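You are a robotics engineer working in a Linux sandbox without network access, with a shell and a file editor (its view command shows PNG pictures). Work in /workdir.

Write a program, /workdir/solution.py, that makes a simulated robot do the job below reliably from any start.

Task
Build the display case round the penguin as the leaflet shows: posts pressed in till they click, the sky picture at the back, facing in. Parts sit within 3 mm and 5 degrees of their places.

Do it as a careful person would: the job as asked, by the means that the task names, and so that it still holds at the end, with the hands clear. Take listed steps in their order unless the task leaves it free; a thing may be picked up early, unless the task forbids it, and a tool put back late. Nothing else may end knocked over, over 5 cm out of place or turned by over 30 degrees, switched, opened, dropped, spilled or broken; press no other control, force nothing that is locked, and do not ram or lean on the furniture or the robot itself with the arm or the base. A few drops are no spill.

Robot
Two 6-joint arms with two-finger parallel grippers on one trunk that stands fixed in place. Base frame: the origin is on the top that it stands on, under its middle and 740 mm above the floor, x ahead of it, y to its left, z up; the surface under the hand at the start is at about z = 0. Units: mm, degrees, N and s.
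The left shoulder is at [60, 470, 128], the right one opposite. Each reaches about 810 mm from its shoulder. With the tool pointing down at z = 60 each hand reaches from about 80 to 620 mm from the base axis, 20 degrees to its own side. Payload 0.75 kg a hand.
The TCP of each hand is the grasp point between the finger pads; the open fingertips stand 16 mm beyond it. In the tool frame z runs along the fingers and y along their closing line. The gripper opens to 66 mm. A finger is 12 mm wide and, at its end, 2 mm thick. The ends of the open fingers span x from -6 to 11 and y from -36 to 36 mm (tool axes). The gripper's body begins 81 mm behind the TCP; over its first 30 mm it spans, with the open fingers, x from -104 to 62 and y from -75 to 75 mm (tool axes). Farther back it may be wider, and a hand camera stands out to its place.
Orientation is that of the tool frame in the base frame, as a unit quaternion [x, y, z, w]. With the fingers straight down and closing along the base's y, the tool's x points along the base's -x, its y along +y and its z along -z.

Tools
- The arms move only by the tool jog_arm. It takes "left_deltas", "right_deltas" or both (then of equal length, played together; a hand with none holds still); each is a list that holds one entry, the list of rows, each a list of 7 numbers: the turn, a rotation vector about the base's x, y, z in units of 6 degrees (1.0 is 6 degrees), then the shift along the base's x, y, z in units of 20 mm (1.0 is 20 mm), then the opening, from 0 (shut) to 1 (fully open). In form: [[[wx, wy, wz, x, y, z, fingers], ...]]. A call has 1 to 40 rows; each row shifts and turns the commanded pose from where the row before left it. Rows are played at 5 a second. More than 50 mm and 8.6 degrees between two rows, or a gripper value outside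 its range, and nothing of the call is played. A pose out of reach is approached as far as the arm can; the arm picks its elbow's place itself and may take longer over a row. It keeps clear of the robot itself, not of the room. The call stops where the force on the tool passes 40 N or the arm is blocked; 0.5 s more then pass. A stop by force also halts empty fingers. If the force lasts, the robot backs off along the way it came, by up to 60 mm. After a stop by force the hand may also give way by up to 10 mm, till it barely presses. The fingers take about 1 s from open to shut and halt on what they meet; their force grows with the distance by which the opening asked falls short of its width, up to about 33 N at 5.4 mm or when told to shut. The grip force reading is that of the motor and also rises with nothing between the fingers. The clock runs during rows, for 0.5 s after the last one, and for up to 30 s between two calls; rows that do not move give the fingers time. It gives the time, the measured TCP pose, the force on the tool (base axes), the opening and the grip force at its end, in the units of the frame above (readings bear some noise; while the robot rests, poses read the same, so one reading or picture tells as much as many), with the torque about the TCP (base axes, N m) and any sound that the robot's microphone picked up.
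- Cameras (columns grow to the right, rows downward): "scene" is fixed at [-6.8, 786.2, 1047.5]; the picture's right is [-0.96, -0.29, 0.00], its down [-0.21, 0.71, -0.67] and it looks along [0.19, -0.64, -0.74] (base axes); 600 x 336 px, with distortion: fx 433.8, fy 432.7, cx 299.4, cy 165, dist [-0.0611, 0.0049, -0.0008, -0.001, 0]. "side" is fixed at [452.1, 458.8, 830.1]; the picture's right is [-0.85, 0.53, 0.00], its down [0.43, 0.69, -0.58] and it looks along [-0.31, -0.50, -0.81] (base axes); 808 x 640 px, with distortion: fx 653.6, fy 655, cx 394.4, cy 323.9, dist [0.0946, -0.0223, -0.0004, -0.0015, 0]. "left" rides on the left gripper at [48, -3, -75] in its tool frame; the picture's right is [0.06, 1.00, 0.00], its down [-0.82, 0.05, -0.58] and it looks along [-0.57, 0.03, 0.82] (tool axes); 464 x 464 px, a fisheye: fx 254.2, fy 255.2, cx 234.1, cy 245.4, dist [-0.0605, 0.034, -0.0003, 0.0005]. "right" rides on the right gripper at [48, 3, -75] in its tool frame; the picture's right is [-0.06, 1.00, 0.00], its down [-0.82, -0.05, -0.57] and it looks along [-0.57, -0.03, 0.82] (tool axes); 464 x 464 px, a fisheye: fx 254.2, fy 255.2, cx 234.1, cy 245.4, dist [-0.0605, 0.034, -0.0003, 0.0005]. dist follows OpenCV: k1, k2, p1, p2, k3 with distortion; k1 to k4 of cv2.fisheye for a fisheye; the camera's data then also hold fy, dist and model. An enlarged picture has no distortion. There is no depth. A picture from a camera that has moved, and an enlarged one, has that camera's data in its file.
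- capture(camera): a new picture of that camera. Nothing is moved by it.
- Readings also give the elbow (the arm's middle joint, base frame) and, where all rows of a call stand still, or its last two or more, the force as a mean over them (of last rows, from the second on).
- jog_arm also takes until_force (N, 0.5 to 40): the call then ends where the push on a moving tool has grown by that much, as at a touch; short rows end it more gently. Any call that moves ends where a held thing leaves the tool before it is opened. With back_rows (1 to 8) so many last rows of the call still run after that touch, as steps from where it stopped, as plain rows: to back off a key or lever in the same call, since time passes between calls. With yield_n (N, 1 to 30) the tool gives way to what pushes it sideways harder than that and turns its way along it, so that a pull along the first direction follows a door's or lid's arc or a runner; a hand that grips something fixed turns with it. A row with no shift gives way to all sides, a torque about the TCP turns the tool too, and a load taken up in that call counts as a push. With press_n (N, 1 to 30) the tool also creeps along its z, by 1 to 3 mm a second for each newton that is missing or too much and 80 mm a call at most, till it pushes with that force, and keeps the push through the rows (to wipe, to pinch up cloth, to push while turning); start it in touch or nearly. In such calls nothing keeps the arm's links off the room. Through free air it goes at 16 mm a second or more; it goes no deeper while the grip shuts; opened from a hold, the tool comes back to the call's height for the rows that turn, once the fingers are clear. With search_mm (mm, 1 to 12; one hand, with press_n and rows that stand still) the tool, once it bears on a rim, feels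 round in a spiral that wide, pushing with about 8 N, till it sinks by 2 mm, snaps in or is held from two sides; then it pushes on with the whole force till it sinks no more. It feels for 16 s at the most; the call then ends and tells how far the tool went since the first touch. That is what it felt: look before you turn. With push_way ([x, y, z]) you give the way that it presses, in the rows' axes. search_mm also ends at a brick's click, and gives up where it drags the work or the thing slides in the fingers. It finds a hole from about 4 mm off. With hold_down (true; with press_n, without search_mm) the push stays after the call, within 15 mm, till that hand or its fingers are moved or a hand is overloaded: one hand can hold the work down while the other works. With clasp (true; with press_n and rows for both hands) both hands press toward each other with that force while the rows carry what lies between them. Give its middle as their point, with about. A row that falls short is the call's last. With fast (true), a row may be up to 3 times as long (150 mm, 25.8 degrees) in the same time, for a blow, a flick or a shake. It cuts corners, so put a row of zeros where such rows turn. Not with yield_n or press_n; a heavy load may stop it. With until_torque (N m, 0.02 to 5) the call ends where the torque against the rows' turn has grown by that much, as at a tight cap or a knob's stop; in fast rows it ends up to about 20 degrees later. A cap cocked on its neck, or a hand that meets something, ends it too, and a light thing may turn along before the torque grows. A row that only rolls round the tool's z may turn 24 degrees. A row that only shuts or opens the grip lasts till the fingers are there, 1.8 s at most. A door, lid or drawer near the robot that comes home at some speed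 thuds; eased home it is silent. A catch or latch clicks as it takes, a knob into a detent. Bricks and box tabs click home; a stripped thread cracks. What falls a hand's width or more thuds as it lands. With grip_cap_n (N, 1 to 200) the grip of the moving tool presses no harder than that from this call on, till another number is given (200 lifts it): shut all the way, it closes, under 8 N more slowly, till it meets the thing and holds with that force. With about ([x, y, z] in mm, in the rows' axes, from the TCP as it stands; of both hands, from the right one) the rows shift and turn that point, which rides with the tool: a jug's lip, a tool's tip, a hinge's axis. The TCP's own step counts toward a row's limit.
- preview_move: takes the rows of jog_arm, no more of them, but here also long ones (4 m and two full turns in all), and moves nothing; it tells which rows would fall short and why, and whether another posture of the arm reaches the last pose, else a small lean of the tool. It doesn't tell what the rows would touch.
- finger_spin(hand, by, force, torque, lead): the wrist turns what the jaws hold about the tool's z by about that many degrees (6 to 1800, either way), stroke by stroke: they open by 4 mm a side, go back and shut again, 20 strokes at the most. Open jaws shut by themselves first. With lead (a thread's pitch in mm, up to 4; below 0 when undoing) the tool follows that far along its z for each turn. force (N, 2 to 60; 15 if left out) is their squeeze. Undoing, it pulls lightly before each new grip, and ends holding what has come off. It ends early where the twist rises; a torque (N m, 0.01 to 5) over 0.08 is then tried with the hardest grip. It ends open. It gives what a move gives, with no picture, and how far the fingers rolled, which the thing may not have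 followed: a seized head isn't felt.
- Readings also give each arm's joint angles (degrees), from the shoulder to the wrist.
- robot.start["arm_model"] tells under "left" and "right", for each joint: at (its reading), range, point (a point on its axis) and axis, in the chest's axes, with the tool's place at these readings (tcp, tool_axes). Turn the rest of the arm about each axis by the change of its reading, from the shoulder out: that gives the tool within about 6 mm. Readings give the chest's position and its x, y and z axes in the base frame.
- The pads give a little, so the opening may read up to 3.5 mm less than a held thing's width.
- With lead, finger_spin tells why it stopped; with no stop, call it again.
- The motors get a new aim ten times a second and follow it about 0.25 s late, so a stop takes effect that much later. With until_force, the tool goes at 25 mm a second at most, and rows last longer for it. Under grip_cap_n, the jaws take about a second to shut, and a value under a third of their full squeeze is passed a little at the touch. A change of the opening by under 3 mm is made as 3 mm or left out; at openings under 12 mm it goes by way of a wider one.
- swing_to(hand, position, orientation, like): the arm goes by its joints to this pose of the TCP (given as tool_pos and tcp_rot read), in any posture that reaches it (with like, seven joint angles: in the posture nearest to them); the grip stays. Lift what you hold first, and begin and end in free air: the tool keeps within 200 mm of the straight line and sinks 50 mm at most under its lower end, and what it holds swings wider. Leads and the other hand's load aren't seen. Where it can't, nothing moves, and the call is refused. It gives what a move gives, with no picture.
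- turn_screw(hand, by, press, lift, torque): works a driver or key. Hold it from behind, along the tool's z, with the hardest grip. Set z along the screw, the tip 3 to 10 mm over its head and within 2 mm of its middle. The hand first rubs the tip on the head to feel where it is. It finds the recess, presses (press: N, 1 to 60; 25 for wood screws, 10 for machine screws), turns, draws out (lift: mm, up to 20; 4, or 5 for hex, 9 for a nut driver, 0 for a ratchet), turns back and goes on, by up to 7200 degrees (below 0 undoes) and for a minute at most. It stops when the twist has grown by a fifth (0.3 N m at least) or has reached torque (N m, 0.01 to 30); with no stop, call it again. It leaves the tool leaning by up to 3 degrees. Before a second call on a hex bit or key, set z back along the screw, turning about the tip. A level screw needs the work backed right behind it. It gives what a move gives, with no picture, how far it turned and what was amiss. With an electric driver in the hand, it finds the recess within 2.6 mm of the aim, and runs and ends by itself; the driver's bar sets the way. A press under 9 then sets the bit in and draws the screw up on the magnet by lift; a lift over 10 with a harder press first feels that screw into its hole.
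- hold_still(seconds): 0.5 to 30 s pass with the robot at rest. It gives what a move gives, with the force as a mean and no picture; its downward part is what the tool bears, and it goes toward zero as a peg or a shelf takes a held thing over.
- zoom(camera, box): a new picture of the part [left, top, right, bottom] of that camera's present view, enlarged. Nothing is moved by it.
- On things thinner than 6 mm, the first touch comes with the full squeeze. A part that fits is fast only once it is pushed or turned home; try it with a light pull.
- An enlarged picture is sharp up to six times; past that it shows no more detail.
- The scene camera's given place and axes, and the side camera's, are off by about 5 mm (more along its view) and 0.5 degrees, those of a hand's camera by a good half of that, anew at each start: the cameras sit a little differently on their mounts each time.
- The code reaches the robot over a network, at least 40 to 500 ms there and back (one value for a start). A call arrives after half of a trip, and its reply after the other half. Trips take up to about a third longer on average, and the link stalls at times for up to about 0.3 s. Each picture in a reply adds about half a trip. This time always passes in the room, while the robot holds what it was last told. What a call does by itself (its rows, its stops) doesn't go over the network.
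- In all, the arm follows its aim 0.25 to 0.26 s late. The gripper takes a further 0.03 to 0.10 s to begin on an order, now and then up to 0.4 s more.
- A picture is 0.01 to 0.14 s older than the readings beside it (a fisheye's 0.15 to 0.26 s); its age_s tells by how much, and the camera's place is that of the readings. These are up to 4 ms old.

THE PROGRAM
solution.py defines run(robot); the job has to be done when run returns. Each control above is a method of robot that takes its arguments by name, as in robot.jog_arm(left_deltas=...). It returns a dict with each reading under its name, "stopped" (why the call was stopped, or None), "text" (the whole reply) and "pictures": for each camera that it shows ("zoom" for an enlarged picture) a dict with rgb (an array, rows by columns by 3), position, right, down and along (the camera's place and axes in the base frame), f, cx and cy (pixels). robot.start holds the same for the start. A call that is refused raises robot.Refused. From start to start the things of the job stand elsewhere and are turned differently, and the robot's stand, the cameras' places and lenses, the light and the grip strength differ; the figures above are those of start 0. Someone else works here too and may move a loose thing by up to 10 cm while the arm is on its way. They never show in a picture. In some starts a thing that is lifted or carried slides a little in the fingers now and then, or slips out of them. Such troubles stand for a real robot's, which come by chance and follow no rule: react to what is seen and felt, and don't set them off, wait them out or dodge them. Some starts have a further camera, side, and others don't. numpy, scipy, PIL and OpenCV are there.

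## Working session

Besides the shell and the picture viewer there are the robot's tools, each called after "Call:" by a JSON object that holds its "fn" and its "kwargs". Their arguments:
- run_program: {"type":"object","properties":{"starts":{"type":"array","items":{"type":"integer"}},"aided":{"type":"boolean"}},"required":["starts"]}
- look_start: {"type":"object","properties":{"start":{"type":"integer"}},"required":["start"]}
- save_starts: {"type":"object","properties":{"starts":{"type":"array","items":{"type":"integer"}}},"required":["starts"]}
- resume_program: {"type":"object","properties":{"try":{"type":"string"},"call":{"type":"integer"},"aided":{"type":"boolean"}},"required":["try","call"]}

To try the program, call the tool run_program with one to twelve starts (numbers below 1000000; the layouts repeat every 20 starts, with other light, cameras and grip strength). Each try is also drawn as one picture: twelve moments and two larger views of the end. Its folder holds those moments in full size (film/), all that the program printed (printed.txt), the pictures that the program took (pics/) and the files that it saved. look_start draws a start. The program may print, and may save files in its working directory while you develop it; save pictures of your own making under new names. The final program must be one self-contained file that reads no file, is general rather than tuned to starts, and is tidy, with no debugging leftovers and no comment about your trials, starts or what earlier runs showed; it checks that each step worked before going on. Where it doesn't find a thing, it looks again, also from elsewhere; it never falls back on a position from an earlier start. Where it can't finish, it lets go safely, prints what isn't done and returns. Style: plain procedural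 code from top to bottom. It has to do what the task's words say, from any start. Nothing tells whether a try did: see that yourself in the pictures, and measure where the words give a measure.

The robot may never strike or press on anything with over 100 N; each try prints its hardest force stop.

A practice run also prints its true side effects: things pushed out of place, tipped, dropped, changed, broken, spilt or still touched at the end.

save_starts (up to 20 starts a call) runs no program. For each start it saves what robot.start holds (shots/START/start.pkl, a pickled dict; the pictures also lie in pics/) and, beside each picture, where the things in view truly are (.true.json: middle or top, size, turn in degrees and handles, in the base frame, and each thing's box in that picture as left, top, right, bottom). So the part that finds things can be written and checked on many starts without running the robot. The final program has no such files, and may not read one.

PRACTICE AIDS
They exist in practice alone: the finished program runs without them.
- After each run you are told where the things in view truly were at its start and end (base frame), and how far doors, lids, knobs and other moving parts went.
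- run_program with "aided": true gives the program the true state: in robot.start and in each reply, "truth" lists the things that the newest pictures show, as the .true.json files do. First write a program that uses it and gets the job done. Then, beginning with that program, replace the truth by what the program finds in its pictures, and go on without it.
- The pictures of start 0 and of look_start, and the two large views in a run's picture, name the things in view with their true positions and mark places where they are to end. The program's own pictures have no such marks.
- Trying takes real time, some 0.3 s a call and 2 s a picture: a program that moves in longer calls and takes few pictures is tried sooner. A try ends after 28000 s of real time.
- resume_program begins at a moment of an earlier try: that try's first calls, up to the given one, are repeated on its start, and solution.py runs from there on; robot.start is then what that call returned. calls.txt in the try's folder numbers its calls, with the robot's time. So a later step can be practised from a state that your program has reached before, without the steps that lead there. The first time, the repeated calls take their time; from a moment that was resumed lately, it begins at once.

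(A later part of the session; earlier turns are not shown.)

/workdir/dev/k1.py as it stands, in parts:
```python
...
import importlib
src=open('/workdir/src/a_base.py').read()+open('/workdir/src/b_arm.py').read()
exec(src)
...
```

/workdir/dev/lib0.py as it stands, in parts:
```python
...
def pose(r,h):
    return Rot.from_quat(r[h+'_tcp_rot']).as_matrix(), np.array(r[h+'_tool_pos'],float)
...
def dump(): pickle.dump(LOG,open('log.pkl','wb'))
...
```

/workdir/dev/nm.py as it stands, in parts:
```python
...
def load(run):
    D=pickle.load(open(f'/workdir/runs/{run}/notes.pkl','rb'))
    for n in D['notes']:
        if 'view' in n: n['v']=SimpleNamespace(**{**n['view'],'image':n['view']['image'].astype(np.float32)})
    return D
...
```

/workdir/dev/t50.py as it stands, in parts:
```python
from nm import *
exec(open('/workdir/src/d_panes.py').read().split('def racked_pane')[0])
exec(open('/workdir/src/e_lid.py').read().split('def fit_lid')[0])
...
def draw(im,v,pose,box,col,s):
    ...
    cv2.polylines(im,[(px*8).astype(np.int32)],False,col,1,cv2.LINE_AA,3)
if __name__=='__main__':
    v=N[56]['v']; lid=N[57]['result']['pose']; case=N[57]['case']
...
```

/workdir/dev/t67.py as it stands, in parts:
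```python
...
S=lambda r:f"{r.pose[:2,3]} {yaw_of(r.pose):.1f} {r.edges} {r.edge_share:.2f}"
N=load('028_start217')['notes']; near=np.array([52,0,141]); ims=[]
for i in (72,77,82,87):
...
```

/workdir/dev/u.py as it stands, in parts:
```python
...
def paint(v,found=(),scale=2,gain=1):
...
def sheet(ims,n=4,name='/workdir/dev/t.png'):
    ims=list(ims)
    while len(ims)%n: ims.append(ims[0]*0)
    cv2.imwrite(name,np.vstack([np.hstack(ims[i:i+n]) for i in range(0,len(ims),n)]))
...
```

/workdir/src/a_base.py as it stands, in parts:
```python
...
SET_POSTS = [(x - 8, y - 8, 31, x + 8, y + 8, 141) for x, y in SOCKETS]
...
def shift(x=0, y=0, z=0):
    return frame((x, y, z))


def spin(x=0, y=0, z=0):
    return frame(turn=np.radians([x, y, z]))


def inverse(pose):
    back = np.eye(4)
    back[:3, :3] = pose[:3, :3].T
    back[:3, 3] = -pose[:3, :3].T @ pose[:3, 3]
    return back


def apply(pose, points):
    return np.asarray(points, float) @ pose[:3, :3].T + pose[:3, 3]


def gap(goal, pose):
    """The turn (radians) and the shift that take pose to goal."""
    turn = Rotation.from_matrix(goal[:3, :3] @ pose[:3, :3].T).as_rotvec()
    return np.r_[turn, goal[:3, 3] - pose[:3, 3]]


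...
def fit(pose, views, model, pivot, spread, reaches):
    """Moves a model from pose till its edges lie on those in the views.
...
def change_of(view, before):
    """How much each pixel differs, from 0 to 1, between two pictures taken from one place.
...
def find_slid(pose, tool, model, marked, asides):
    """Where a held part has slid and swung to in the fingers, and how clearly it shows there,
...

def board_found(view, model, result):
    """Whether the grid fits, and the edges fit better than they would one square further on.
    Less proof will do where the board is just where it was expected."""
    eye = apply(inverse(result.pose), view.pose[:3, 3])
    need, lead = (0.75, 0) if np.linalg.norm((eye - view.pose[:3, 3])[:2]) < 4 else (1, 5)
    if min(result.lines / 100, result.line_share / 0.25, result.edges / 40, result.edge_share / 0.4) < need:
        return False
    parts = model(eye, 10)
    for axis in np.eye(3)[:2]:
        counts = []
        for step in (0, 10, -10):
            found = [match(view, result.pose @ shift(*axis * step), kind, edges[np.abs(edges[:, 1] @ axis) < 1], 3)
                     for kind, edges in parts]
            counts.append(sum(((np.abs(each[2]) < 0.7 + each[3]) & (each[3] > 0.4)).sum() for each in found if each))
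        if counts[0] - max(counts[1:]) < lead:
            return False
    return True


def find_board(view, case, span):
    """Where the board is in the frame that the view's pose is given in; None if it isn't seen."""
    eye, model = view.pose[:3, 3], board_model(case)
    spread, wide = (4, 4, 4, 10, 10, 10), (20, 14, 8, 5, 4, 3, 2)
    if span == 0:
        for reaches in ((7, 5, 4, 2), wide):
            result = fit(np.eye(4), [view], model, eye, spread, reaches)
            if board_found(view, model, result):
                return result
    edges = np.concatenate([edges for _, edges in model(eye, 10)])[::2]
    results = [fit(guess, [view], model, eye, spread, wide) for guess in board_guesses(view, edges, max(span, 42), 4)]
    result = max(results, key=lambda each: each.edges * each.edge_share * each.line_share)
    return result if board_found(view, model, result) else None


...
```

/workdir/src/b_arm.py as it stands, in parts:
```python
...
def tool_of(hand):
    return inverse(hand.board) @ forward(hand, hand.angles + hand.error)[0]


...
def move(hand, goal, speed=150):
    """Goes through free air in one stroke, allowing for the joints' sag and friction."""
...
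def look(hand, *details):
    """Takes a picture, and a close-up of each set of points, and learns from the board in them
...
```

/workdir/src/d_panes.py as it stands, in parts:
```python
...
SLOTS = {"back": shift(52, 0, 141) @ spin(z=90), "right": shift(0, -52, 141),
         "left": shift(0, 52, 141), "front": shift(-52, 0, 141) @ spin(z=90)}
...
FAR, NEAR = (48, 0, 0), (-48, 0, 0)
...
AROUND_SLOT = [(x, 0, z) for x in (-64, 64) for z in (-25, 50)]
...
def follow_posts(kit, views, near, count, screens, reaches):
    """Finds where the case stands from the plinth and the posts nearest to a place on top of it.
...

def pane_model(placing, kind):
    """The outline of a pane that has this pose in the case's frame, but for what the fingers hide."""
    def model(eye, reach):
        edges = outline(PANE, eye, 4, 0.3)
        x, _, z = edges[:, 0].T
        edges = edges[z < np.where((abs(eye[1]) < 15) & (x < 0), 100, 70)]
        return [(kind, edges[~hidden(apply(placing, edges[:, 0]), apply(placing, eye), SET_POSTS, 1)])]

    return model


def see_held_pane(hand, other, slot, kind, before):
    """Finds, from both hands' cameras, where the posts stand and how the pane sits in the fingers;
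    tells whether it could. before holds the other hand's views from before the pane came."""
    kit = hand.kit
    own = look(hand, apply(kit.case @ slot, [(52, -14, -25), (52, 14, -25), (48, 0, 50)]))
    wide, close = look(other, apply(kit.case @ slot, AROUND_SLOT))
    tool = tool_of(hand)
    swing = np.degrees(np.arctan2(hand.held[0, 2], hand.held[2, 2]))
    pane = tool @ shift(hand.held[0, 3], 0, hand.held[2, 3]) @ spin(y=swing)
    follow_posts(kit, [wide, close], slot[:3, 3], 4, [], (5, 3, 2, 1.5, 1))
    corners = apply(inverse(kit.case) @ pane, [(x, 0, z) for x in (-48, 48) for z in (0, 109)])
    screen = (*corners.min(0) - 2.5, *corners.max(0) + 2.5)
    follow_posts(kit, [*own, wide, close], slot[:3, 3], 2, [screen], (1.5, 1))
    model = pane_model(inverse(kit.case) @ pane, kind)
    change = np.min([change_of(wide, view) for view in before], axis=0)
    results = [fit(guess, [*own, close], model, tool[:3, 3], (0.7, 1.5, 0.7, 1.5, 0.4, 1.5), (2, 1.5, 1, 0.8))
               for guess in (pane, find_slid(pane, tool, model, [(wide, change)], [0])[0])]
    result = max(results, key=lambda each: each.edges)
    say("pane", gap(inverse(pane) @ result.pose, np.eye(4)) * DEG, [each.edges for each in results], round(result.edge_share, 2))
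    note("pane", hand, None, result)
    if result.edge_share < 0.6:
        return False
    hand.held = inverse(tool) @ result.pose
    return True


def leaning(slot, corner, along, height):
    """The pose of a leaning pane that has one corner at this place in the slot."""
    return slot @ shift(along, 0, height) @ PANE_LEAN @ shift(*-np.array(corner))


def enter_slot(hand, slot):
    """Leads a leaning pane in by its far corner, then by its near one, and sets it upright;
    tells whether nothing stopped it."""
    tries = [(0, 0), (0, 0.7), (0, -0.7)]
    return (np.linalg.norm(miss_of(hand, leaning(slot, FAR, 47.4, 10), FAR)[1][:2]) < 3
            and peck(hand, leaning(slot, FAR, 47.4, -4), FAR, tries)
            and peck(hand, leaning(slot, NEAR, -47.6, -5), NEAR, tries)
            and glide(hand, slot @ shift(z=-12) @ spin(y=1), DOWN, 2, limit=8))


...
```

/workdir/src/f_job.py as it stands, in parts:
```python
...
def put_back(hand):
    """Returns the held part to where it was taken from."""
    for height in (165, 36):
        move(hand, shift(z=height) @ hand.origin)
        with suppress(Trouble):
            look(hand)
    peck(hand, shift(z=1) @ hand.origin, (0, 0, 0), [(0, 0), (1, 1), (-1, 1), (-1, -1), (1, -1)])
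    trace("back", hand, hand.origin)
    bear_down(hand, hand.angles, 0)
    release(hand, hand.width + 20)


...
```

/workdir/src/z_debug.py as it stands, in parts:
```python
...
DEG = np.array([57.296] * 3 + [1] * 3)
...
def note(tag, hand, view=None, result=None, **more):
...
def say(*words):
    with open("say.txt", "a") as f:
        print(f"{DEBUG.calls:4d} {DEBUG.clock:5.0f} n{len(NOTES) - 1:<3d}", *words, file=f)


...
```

```bash
cd /workdir/dev; cat > t80.py <<'E'
from t50 import *
src=open('/workdir/src/d_panes.py').read()
exec(src[src.index('def pane_model'):src.index('def see_held_pane')])
ims=[]
for run,i in eval(sys.argv[1]):
    N=load(run)['notes']; n=N[i]; assert n['tag']=='pane',n['tag']
    p=n['result']['pose']; V=[N[k]['v'] for k in (i-4,i-3,i-1)]
    r=fit(p,V,pane_model(inverse(n['case'])@p,'tinted'),p[:3,3],(.01,)*6,(1.5,))
    for k,v in enumerate(V):
        if k==0:
            im=paint(v,r.found,scale=4)[0:928,464:1392]; im=cv2.resize(im,(620,620),interpolation=cv2.INTER_AREA)
        else:
            im=paint(v,r.found,scale=2)
            for b in SET_POSTS: draw(im,v,n['case'],b,(0,255,255),2)
            im=cv2.resize(im,(620,620),interpolation=cv2.INTER_AREA)
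        ims.append(im)
sheet(ims,3)
E
python3 t80.py "[('029_start215',98),('029_start215',155),('029_start205',108)]"
```

```text
(no output)
```

View /workdir/dev/t.png

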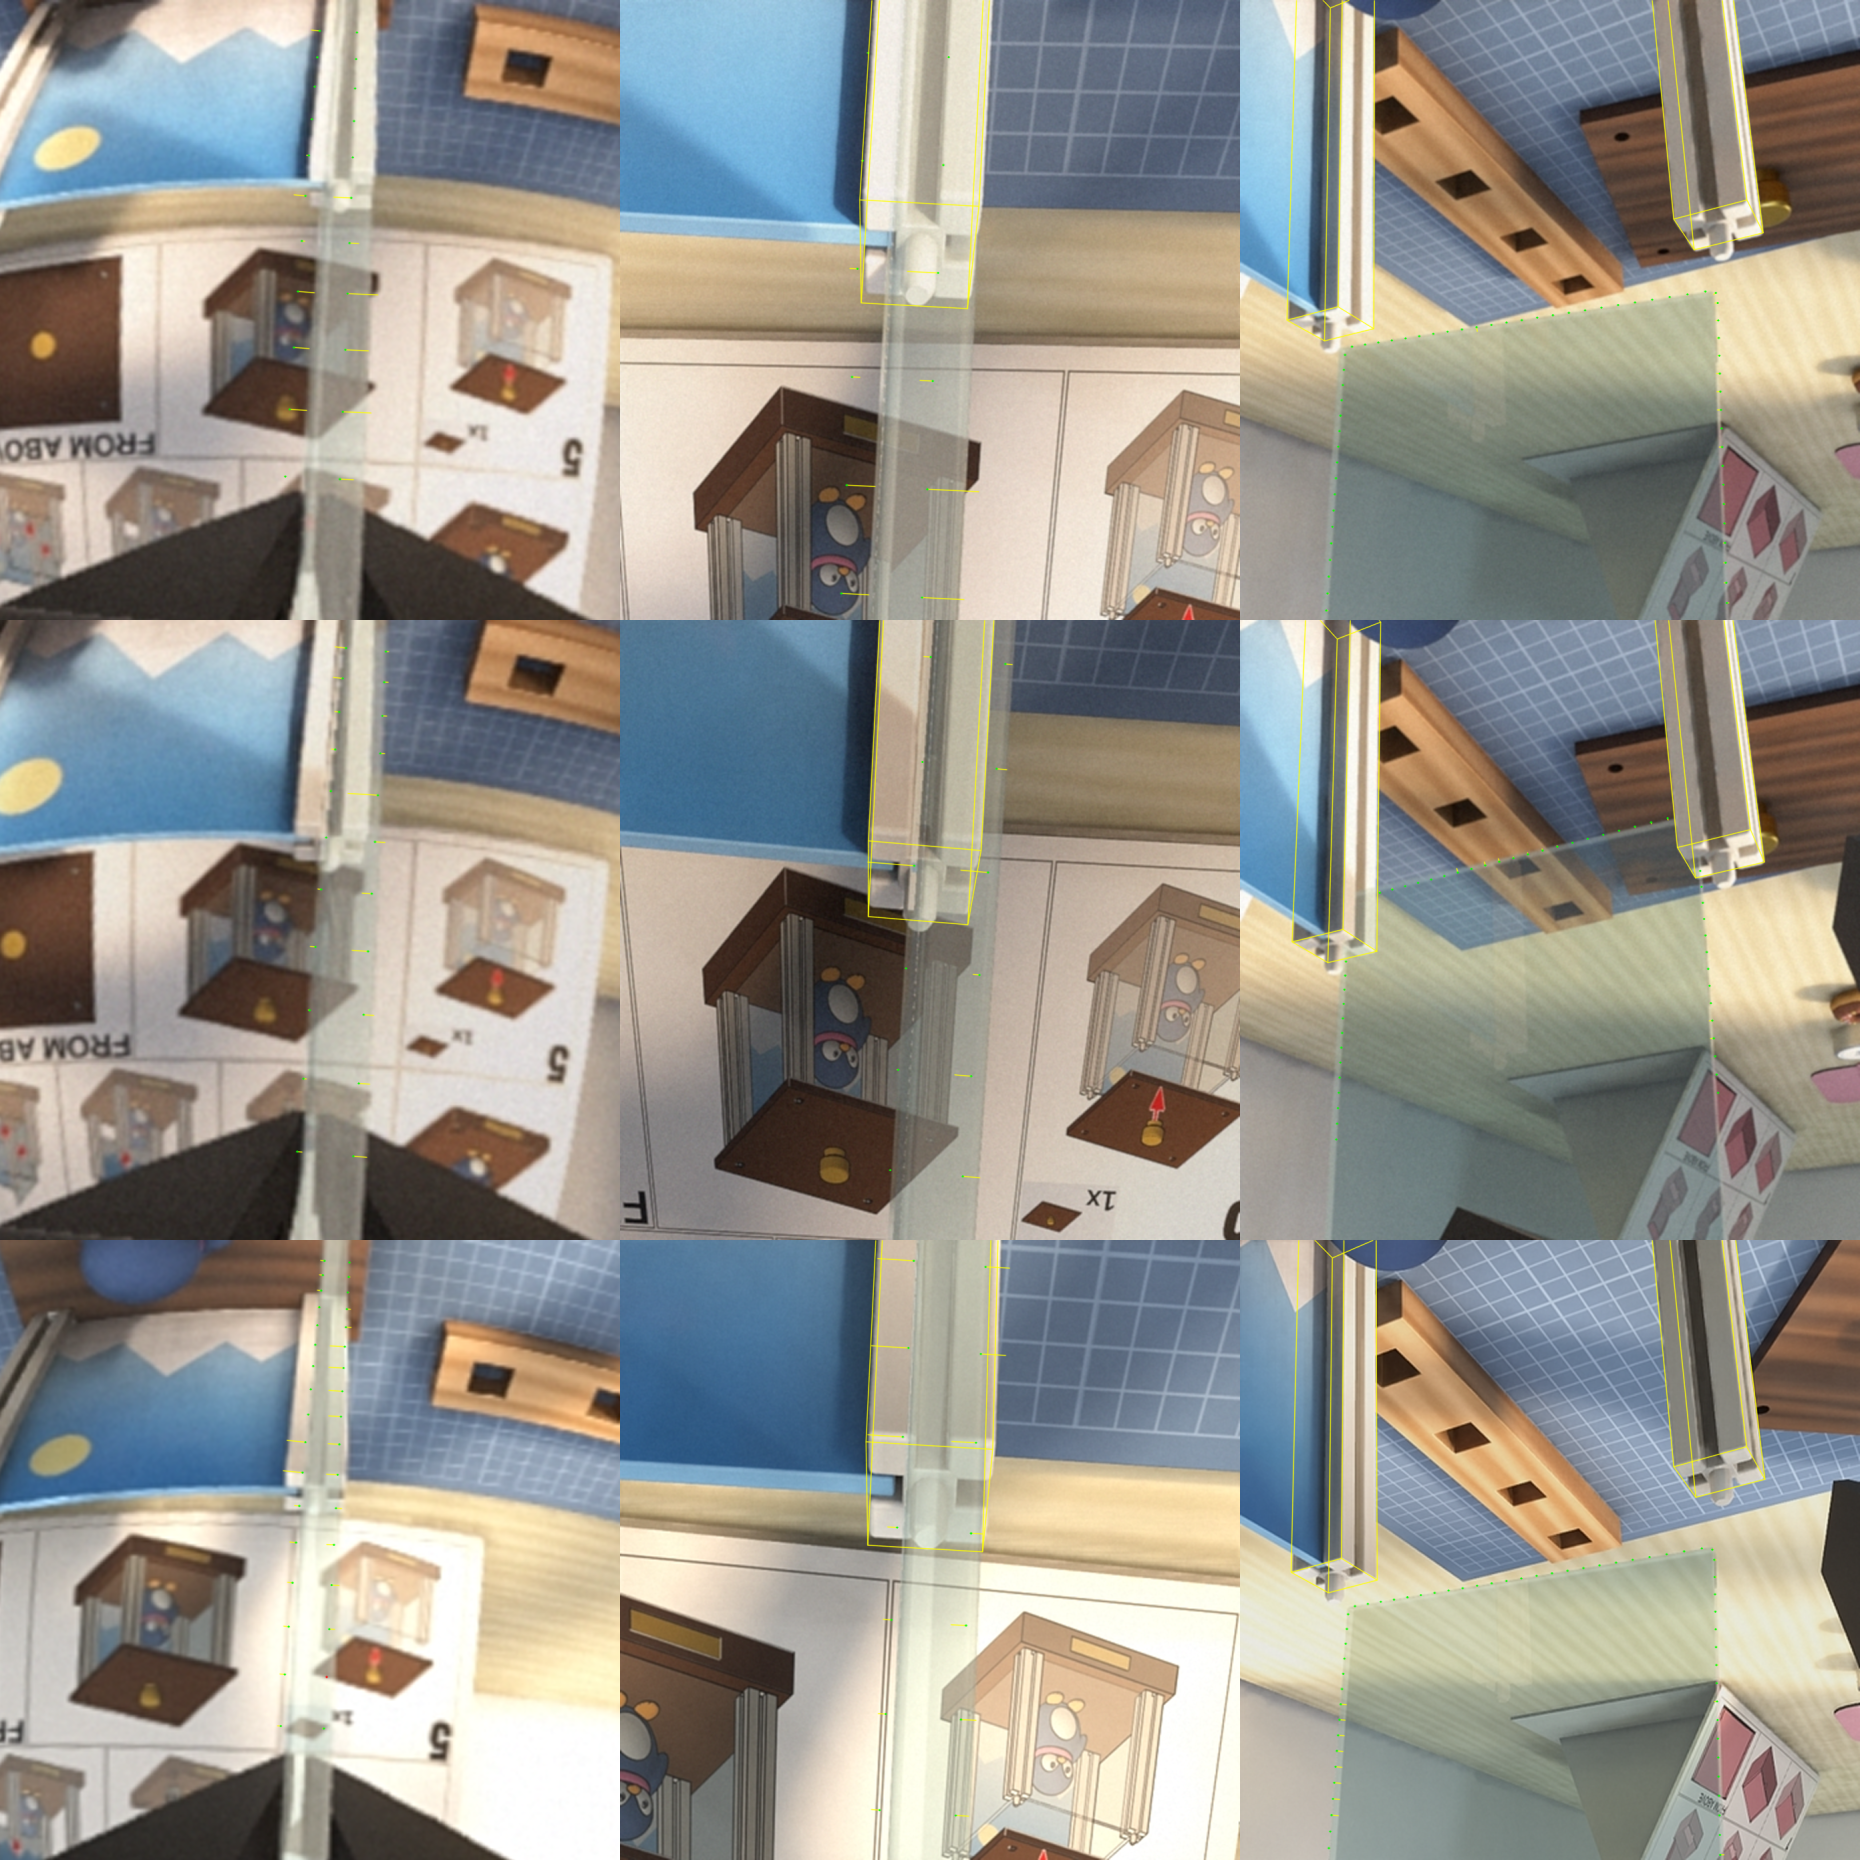

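```bash
cd /workdir/dev; cat > t81.py <<'E'
from t50 import *
import glob
from multiprocessing import Pool
src=open('/workdir/src/d_panes.py').read()
exec(src[src.index('def pane_model'):src.index('def see_held_pane')])
def flat(held): return shift(held[0, 3], 0, held[2, 3]) @ spin(y=np.degrees(np.arctan2(held[0, 2], held[2, 2])))
def one(run):
    run=run.split('/')[-1]; N=load(run)['notes']; out=[]
    for i,n in enumerate(N):
        if n['tag']!='pane': continue
        pane=n['result']['pose']; c=n['case']
        side=min(SLOTS,key=lambda s:np.linalg.norm(gap(c@SLOTS[s],pane)[3:5])); slot=SLOTS[side]
        if run=='028_start217' and i>85: continue
        V=[N[k]['v'] for k in range(i-4,i)]; tool=n['pose']; kind='any' if side=='back' else 'tinted'
        g=tool@flat(inverse(tool)@pane); model=pane_model(inverse(c)@g,kind); P=tool[:3,3]
        a0=fit(g,[V[3]],model,P,(.01,1.5,.01,1.5,.01,1.5),(4,3,2,1.5,1,0.8))
        a=fit(a0.pose,[V[3]],model,P,(.25,1.5,.25,1.5,.3,1.5),(1,0.8))
        b=fit(a0.pose,[V[0],V[1],V[3]],model,P,(.25,1.5,.25,1.5,.3,1.5),(0.8,0.6))
        d=fit(a0.pose,[V[1],V[3]],model,P,(.25,1.5,.25,1.5,.3,1.5),(0.8,0.6))
        o=dict(run=run,i=i,side=side,hand=n['hand'],share=a0.edge_share)
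        for name,p in (('rec',pane),('flat',a0.pose),('obs',a.pose),('all',b.pose),('zoom',d.pose)):
            o[name]=(apply(inverse(a0.pose)@p,[FAR,NEAR])-[FAR,NEAR])[:,1]
            o[name+'_slot']=apply(inverse(c@slot)@p,[FAR,NEAR])-[FAR,NEAR]
            o[name+'_held']=apply(inverse(tool)@p,[FAR,NEAR])
        out.append(o)
    return out
if __name__=='__main__':
    with Pool(2) as p: R=sum(p.map(one,sorted(glob.glob('/workdir/runs/02[789]*'))),[])
    pickle.dump(R,open('o81.pkl','wb'))
E
cat > t82.py <<'E'
from u import *
R=pickle.load(open('o81.pkl','rb'))
names=[k for k in R[0] if k+'_slot' in R[0]]
for side,h in sorted({(r['side'],r['hand']) for r in R}):
    X=[r for r in R if r['side']==side and r['hand']==h]; I=[r for r in X if r['flat_slot'][:,2].max()<-4]
    print(side,h,len(X),len(I),'share min',min(r['share'] for r in X).round(2))
    for k in names:
        A=np.array([r[k] for r in X]); S=np.array([r[k+'_slot'] for r in I])
        J=np.array([b[k+'_held']-a[k+'_held'] for a,b in zip(X,X[1:]) if a['run']==b['run'] and b['i']-a['i']==5 and a['flat_slot'][0,2]>20]).reshape(-1,6)
        print('  ',k.ljust(5),'lat',A.mean(0),A.std(0),'| in slot lat',S[:,:,1].mean(0),S[:,:,1].std(0),'along',S[:,0,0].mean().round(2),S[:,0,0].std().round(2),'| jump',np.sqrt((J**2).mean(0))[:3])
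E
time python3 t81.py; python3 t82.py
```

```text
back right 88 27 share min 0.7
   rec   lat [0.03 0.28] [0.33 0.16] | in slot lat [-0.11 -0.36] [0.44 0.39] along -0.63 0.34 | jump [0.75 0.26 0.36]
   flat  lat [ 0. -0.] [0. 0.] | in slot lat [-0.35 -0.72] [0.63 0.5 ] along -0.64 0.57 | jump [0.61 0.   0.35]
   obs   lat [0.05 0.15] [0.09 0.29] | in slot lat [-0.25 -0.43] [0.64 0.47] along -0.63 0.58 | jump [0.56 0.1  0.36]
   all   lat [0.09 0.27] [0.23 0.16] | in slot lat [-0.11 -0.37] [0.44 0.39] along -0.55 0.48 | jump [0.66 0.22 0.35]
   zoom  lat [0.07 0.21] [0.23 0.22] | in slot lat [-0.11 -0.36] [0.47 0.39] along -0.54 0.51 | jump [0.62 0.16 0.35]
front right 72 24 share min 0.62
   rec   lat [-0.11  0.2 ] [0.3  0.16] | in slot lat [-0.14 -0.01] [0.42 0.36] along -0.46 0.63 | jump [0.93 0.15 0.57]
   flat  lat [-0.  0.] [0. 0.] | in slot lat [ 0.06 -0.27] [0.58 0.48] along -0.73 0.9 | jump [0.96 0.   0.84]
   obs   lat [0.01 0.26] [0.08 0.32] | in slot lat [0.05 0.17] [0.54 0.51] along -0.62 0.75 | jump [1.   0.09 0.81]
   all   lat [-0.09  0.19] [0.29 0.16] | in slot lat [-0.12 -0.02] [0.41 0.37] along -0.5 0.82 | jump [0.96 0.14 0.85]
   zoom  lat [-0.01  0.25] [0.25 0.28] | in slot lat [0.05 0.14] [0.38 0.38] along -0.6 0.79 | jump [0.92 0.17 0.85]
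left left 99 23 share min 0.57
   rec   lat [ 0.81 -0.5 ] [1.21 1.41] | in slot lat [ 0.25 -0.21] [0.99 0.48] along 0.52 0.39 | jump [1.48 1.25 0.67]
   flat  lat [-0.  0.] [0. 0.] | in slot lat [-0.22 -0.16] [0.62 0.67] along 0.5 0.36 | jump [1.1  0.   0.94]
   obs   lat [0.53 0.22] [0.46 0.21] | in slot lat [0.47 0.11] [0.55 0.68] along 0.59 0.36 | jump [1.14 0.66 1.06]
   all   lat [0.28 0.24] [0.35 0.4 ] | in slot lat [ 0.   -0.22] [0.49 0.55] along 0.48 0.35 | jump [1.13 0.22 0.97]
   zoom  lat [0.36 0.19] [0.36 0.37] | in slot lat [ 0.12 -0.15] [0.43 0.62] along 0.49 0.36 | jump [1.14 0.31 0.94]
left right 9 3 share min 0.76
   rec   lat [-0.1   0.25] [0.23 0.18] | in slot lat [0.22 0.33] [0.28 0.21] along 0.22 0.3 | jump [0.65 0.4  0.76]
   flat  lat [-0.  0.] [0. 0.] | in slot lat [0.42 0.12] [0.4  0.34] along 0.29 0.27 | jump [0.72 0.   0.95]
   obs   lat [-0.41 -0.14] [0.18 0.09] | in slot lat [0.05 0.06] [0.43 0.37] along 0.33 0.25 | jump [0.72 0.34 0.81]
   all   lat [-0.08  0.2 ] [0.23 0.16] | in slot lat [0.26 0.27] [0.23 0.25] along 0.24 0.28 | jump [0.71 0.4  0.83]
   zoom  lat [-0.07  0.22] [0.23 0.13] | in slot lat [0.31 0.33] [0.25 0.24] along 0.22 0.28 | jump [0.72 0.43 0.83]
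right right 72 24 share min 0.42
   rec   lat [-0.15  0.23] [0.31 0.22] | in slot lat [-0.06  0.29] [0.4  0.33] along 0.21 0.56 | jump [0.77 0.1  0.89]
   flat  lat [-0.  0.] [0. 0.] | in slot lat [ 0.01 -0.01] [0.36 0.3 ] along 0.19 0.52 | jump [1.26 0.   1.03]
   obs   lat [-0.49 -0.22] [0.34 0.16] | in slot lat [-0.42 -0.23] [0.33 0.33] along 0.4 0.53 | jump [1.31 0.36 1.06]
   all   lat [-0.14  0.2 ] [0.29 0.21] | in slot lat [-0.04  0.26] [0.36 0.33] along 0.1 0.41 | jump [1.24 0.09 1.03]
   zoom  lat [-0.11  0.21] [0.28 0.27] | in slot lat [-0.01  0.29] [0.43 0.38] along 0.11 0.47 | jump [1.26 0.2  1.03]
real	0m8.361s
user	0m11.089s
sys	0m3.965s
```

```bash
cd /workdir/dev; python3 - <<'E'
import numpy as np
np.set_printoptions(precision=2,suppress=True,linewidth=150)
R=np.load('/workdir/dev/o77.npy'); size,err,moved,l,ls,e,es,mg=R.T
bad=err>3
for es0 in (.7,.75,.8):
  for m0 in (5,10,15):
    ok=(e>=100)&(es>=es0)&(mg>=m0); print(es0,m0,(ok&bad).sum(),(ok&~bad).sum())
print(R[(e>=100)&(es>=.75)&(mg>=5)&bad])
E
awk '/PANE back/{p=1} /PANE left/{p=0} p' ../runs/029_start220/say.txt | awk '/glide/{g=$0; next} {if(g&&/peck|NOT|posts/)print g; g=""; print}' | cut -c1-140 | head -14
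```

```text
0.7 5 3 686
0.7 10 2 663
0.7 15 2 621
0.75 5 2 524
0.75 10 1 508
0.75 15 1 484
0.8 5 1 358
0.8 10 0 349
0.8 15 0 334
[[ 14.    11.43  10.8  154.     0.36 145.     0.76  17.  ]
 [  8.    13.49   6.84 124.     0.31 145.     0.86   9.  ]]
 277   316 n64  PANE back right [ 0.   0.  90.1]
 296   339 n66    taken  r -0.0 0.3 -0.2 | -0.6 -0.3 -1.1 F 0.9 -0.2 4.0 w 1.8 26.0
 306   348 n71  posts [-0.   -0.   -0.06 -0.03  0.75 -0.  ] e 168 0.89
 306   348 n71  posts [-0.    0.    0.04 -0.11  0.04  0.  ] e 141 0.87
 306   348 n71  pane [-0.01 -0.15 -0.33  0.13  0.11  0.45] [np.int64(122), np.int64(122)] 0.92
 314   357 n72    glide  r 0.0 -0.1 0.3 | -2.4 1.2 -1.2 F 3.6 6.8 2.2 1.0
 318   357 n76  posts [-0.   -0.   -0.05  0.03 -0.01 -0.  ] e 170 0.90
 318   357 n76  posts [-0.    0.   -0.12  0.26 -0.07  0.  ] e 146 0.88
 318   357 n76  pane [ 0.02 -0.06 -0.32  0.06  0.12  0.04] [np.int64(132), np.int64(132)] 0.93
 318   357 n77  NOT IN
 325   362 n81  posts [-0.   -0.    0.13 -0.28  0.09 -0.  ] e 167 0.88
 325   362 n81  posts [-0.    0.    0.03 -0.07  0.02  0.  ] e 136 0.84
 325   362 n81  pane [ 0.04  0.2  -0.32  0.12  0.14 -0.28] [np.int64(122), np.int64(122)] 0.92
 331   370 n82    glide  r -0.1 -0.0 -0.2 | 1.2 0.3 -0.1 F 4.7 6.1 1.0 0.8
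```

```bash
cd /workdir/src; cat > ../dev/ed.py <<'E'
def sub(f,a,b):
    s=open(f).read(); assert s.count(a)==1,(f,a,s.count(a)); open(f,'w').write(s.replace(a,b))
def between(f,a,b,new):
    s=open(f).read(); i=s.index(a); j=s.index(b,i); open(f,'w').write(s[:i]+new+s[j:])
E
PYTHONPATH=../dev python3 - <<'E'
from ed import *
between('a_base.py','def board_found','    parts = model(eye, 10)','''def board_found(view, model, result):
    """Whether the grid and the edges fit, and the edges better than they would one square further on.
    Less proof will do where the board was expected, and no grid where the edges leave no doubt."""
    eye = apply(inverse(result.pose), view.pose[:3, 3])
    need, lead = (0.75, 0) if np.linalg.norm((eye - view.pose[:3, 3])[:2]) < 4 else (1, 5)
    if min(result.lines / 100, result.line_share / 0.25, result.edges / 40, result.edge_share / 0.4) < need:
        if result.edges < 90 or result.edge_share < 0.75:
            return False
        lead = 10
''')
sub('a_base.py','each.edges * each.edge_share * each.line_share)','each.edges * each.edge_share * (each.line_share + 0.1))')
between('d_panes.py','def see_held_pane','def leaning','''def see_held_pane(hand, other, slot, kind, before):
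    """Finds, from both hands' cameras, where the posts stand and how the pane sits in the fingers;
    tells whether it could. before holds the other hand's views from before the pane came.

    The pads keep the pane flat, so it is sought in their plane. The holding hand sees it edge on
    and faintly, so its views only refine what the other hand finds.
    """
    kit = hand.kit
    own = look(hand, apply(kit.case @ slot, [(52, -14, -25), (52, 14, -25), (48, 0, 50)]))
    wide, close = look(other, apply(kit.case @ slot, AROUND_SLOT))
    tool = tool_of(hand)
    swing = np.degrees(np.arctan2(hand.held[0, 2], hand.held[2, 2]))
    pane = tool @ shift(hand.held[0, 3], 0, hand.held[2, 3]) @ spin(y=swing)
    follow_posts(kit, [wide, close], slot[:3, 3], 4, [], (5, 3, 2, 1.5, 1))
    corners = apply(inverse(kit.case) @ pane, [(x, 0, z) for x in (-48, 48) for z in (0, 109)])
    screen = (*corners.min(0) - 2.5, *corners.max(0) + 2.5)
    follow_posts(kit, [*own, wide, close], slot[:3, 3], 2, [screen], (1.5, 1))
    model = pane_model(inverse(kit.case) @ pane, kind)
    change = np.min([change_of(wide, view) for view in before], axis=0)
    results = [fit(guess, [close], model, tool[:3, 3], (0.01, 1.5, 0.01, 1.5, 0.01, 1.5), (2, 1.5, 1))
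               for guess in (pane, find_slid(pane, tool, model, [(wide, change)], [0])[0])]
    best = max(results, key=lambda each: each.edges)
    result = fit(best.pose, [*own, close], model, tool[:3, 3], (0.25, 1.5, 0.25, 1.5, 0.3, 1.5), (0.8, 0.6))
    say("pane", gap(inverse(pane) @ result.pose, np.eye(4)) * DEG, *[each.edges for each in results], round(best.edge_share, 2))
    note("pane", hand, None, result, change=(change * 255).astype(np.uint8), prior=pane)
    if best.edge_share < 0.55:
        return False
    hand.held = inverse(tool) @ result.pose
    return True


''')
sub('d_panes.py','tries = [(0, 0), (0, 0.7), (0, -0.7)]','tries = [(0, 0), (0, 0.8), (0, -0.8), (0, 1.6), (0, -1.6)]')
sub('f_job.py','''    for height in (165, 36):
        move(hand, shift(z=height) @ hand.origin)
''','''    for aside, height in ((75, 165), (0, 36)):
        move(hand, shift(0, aside * hand.side, height) @ hand.origin)
''')
E
./mk
```

```text
unused []
long lines [1063, 1442]
```

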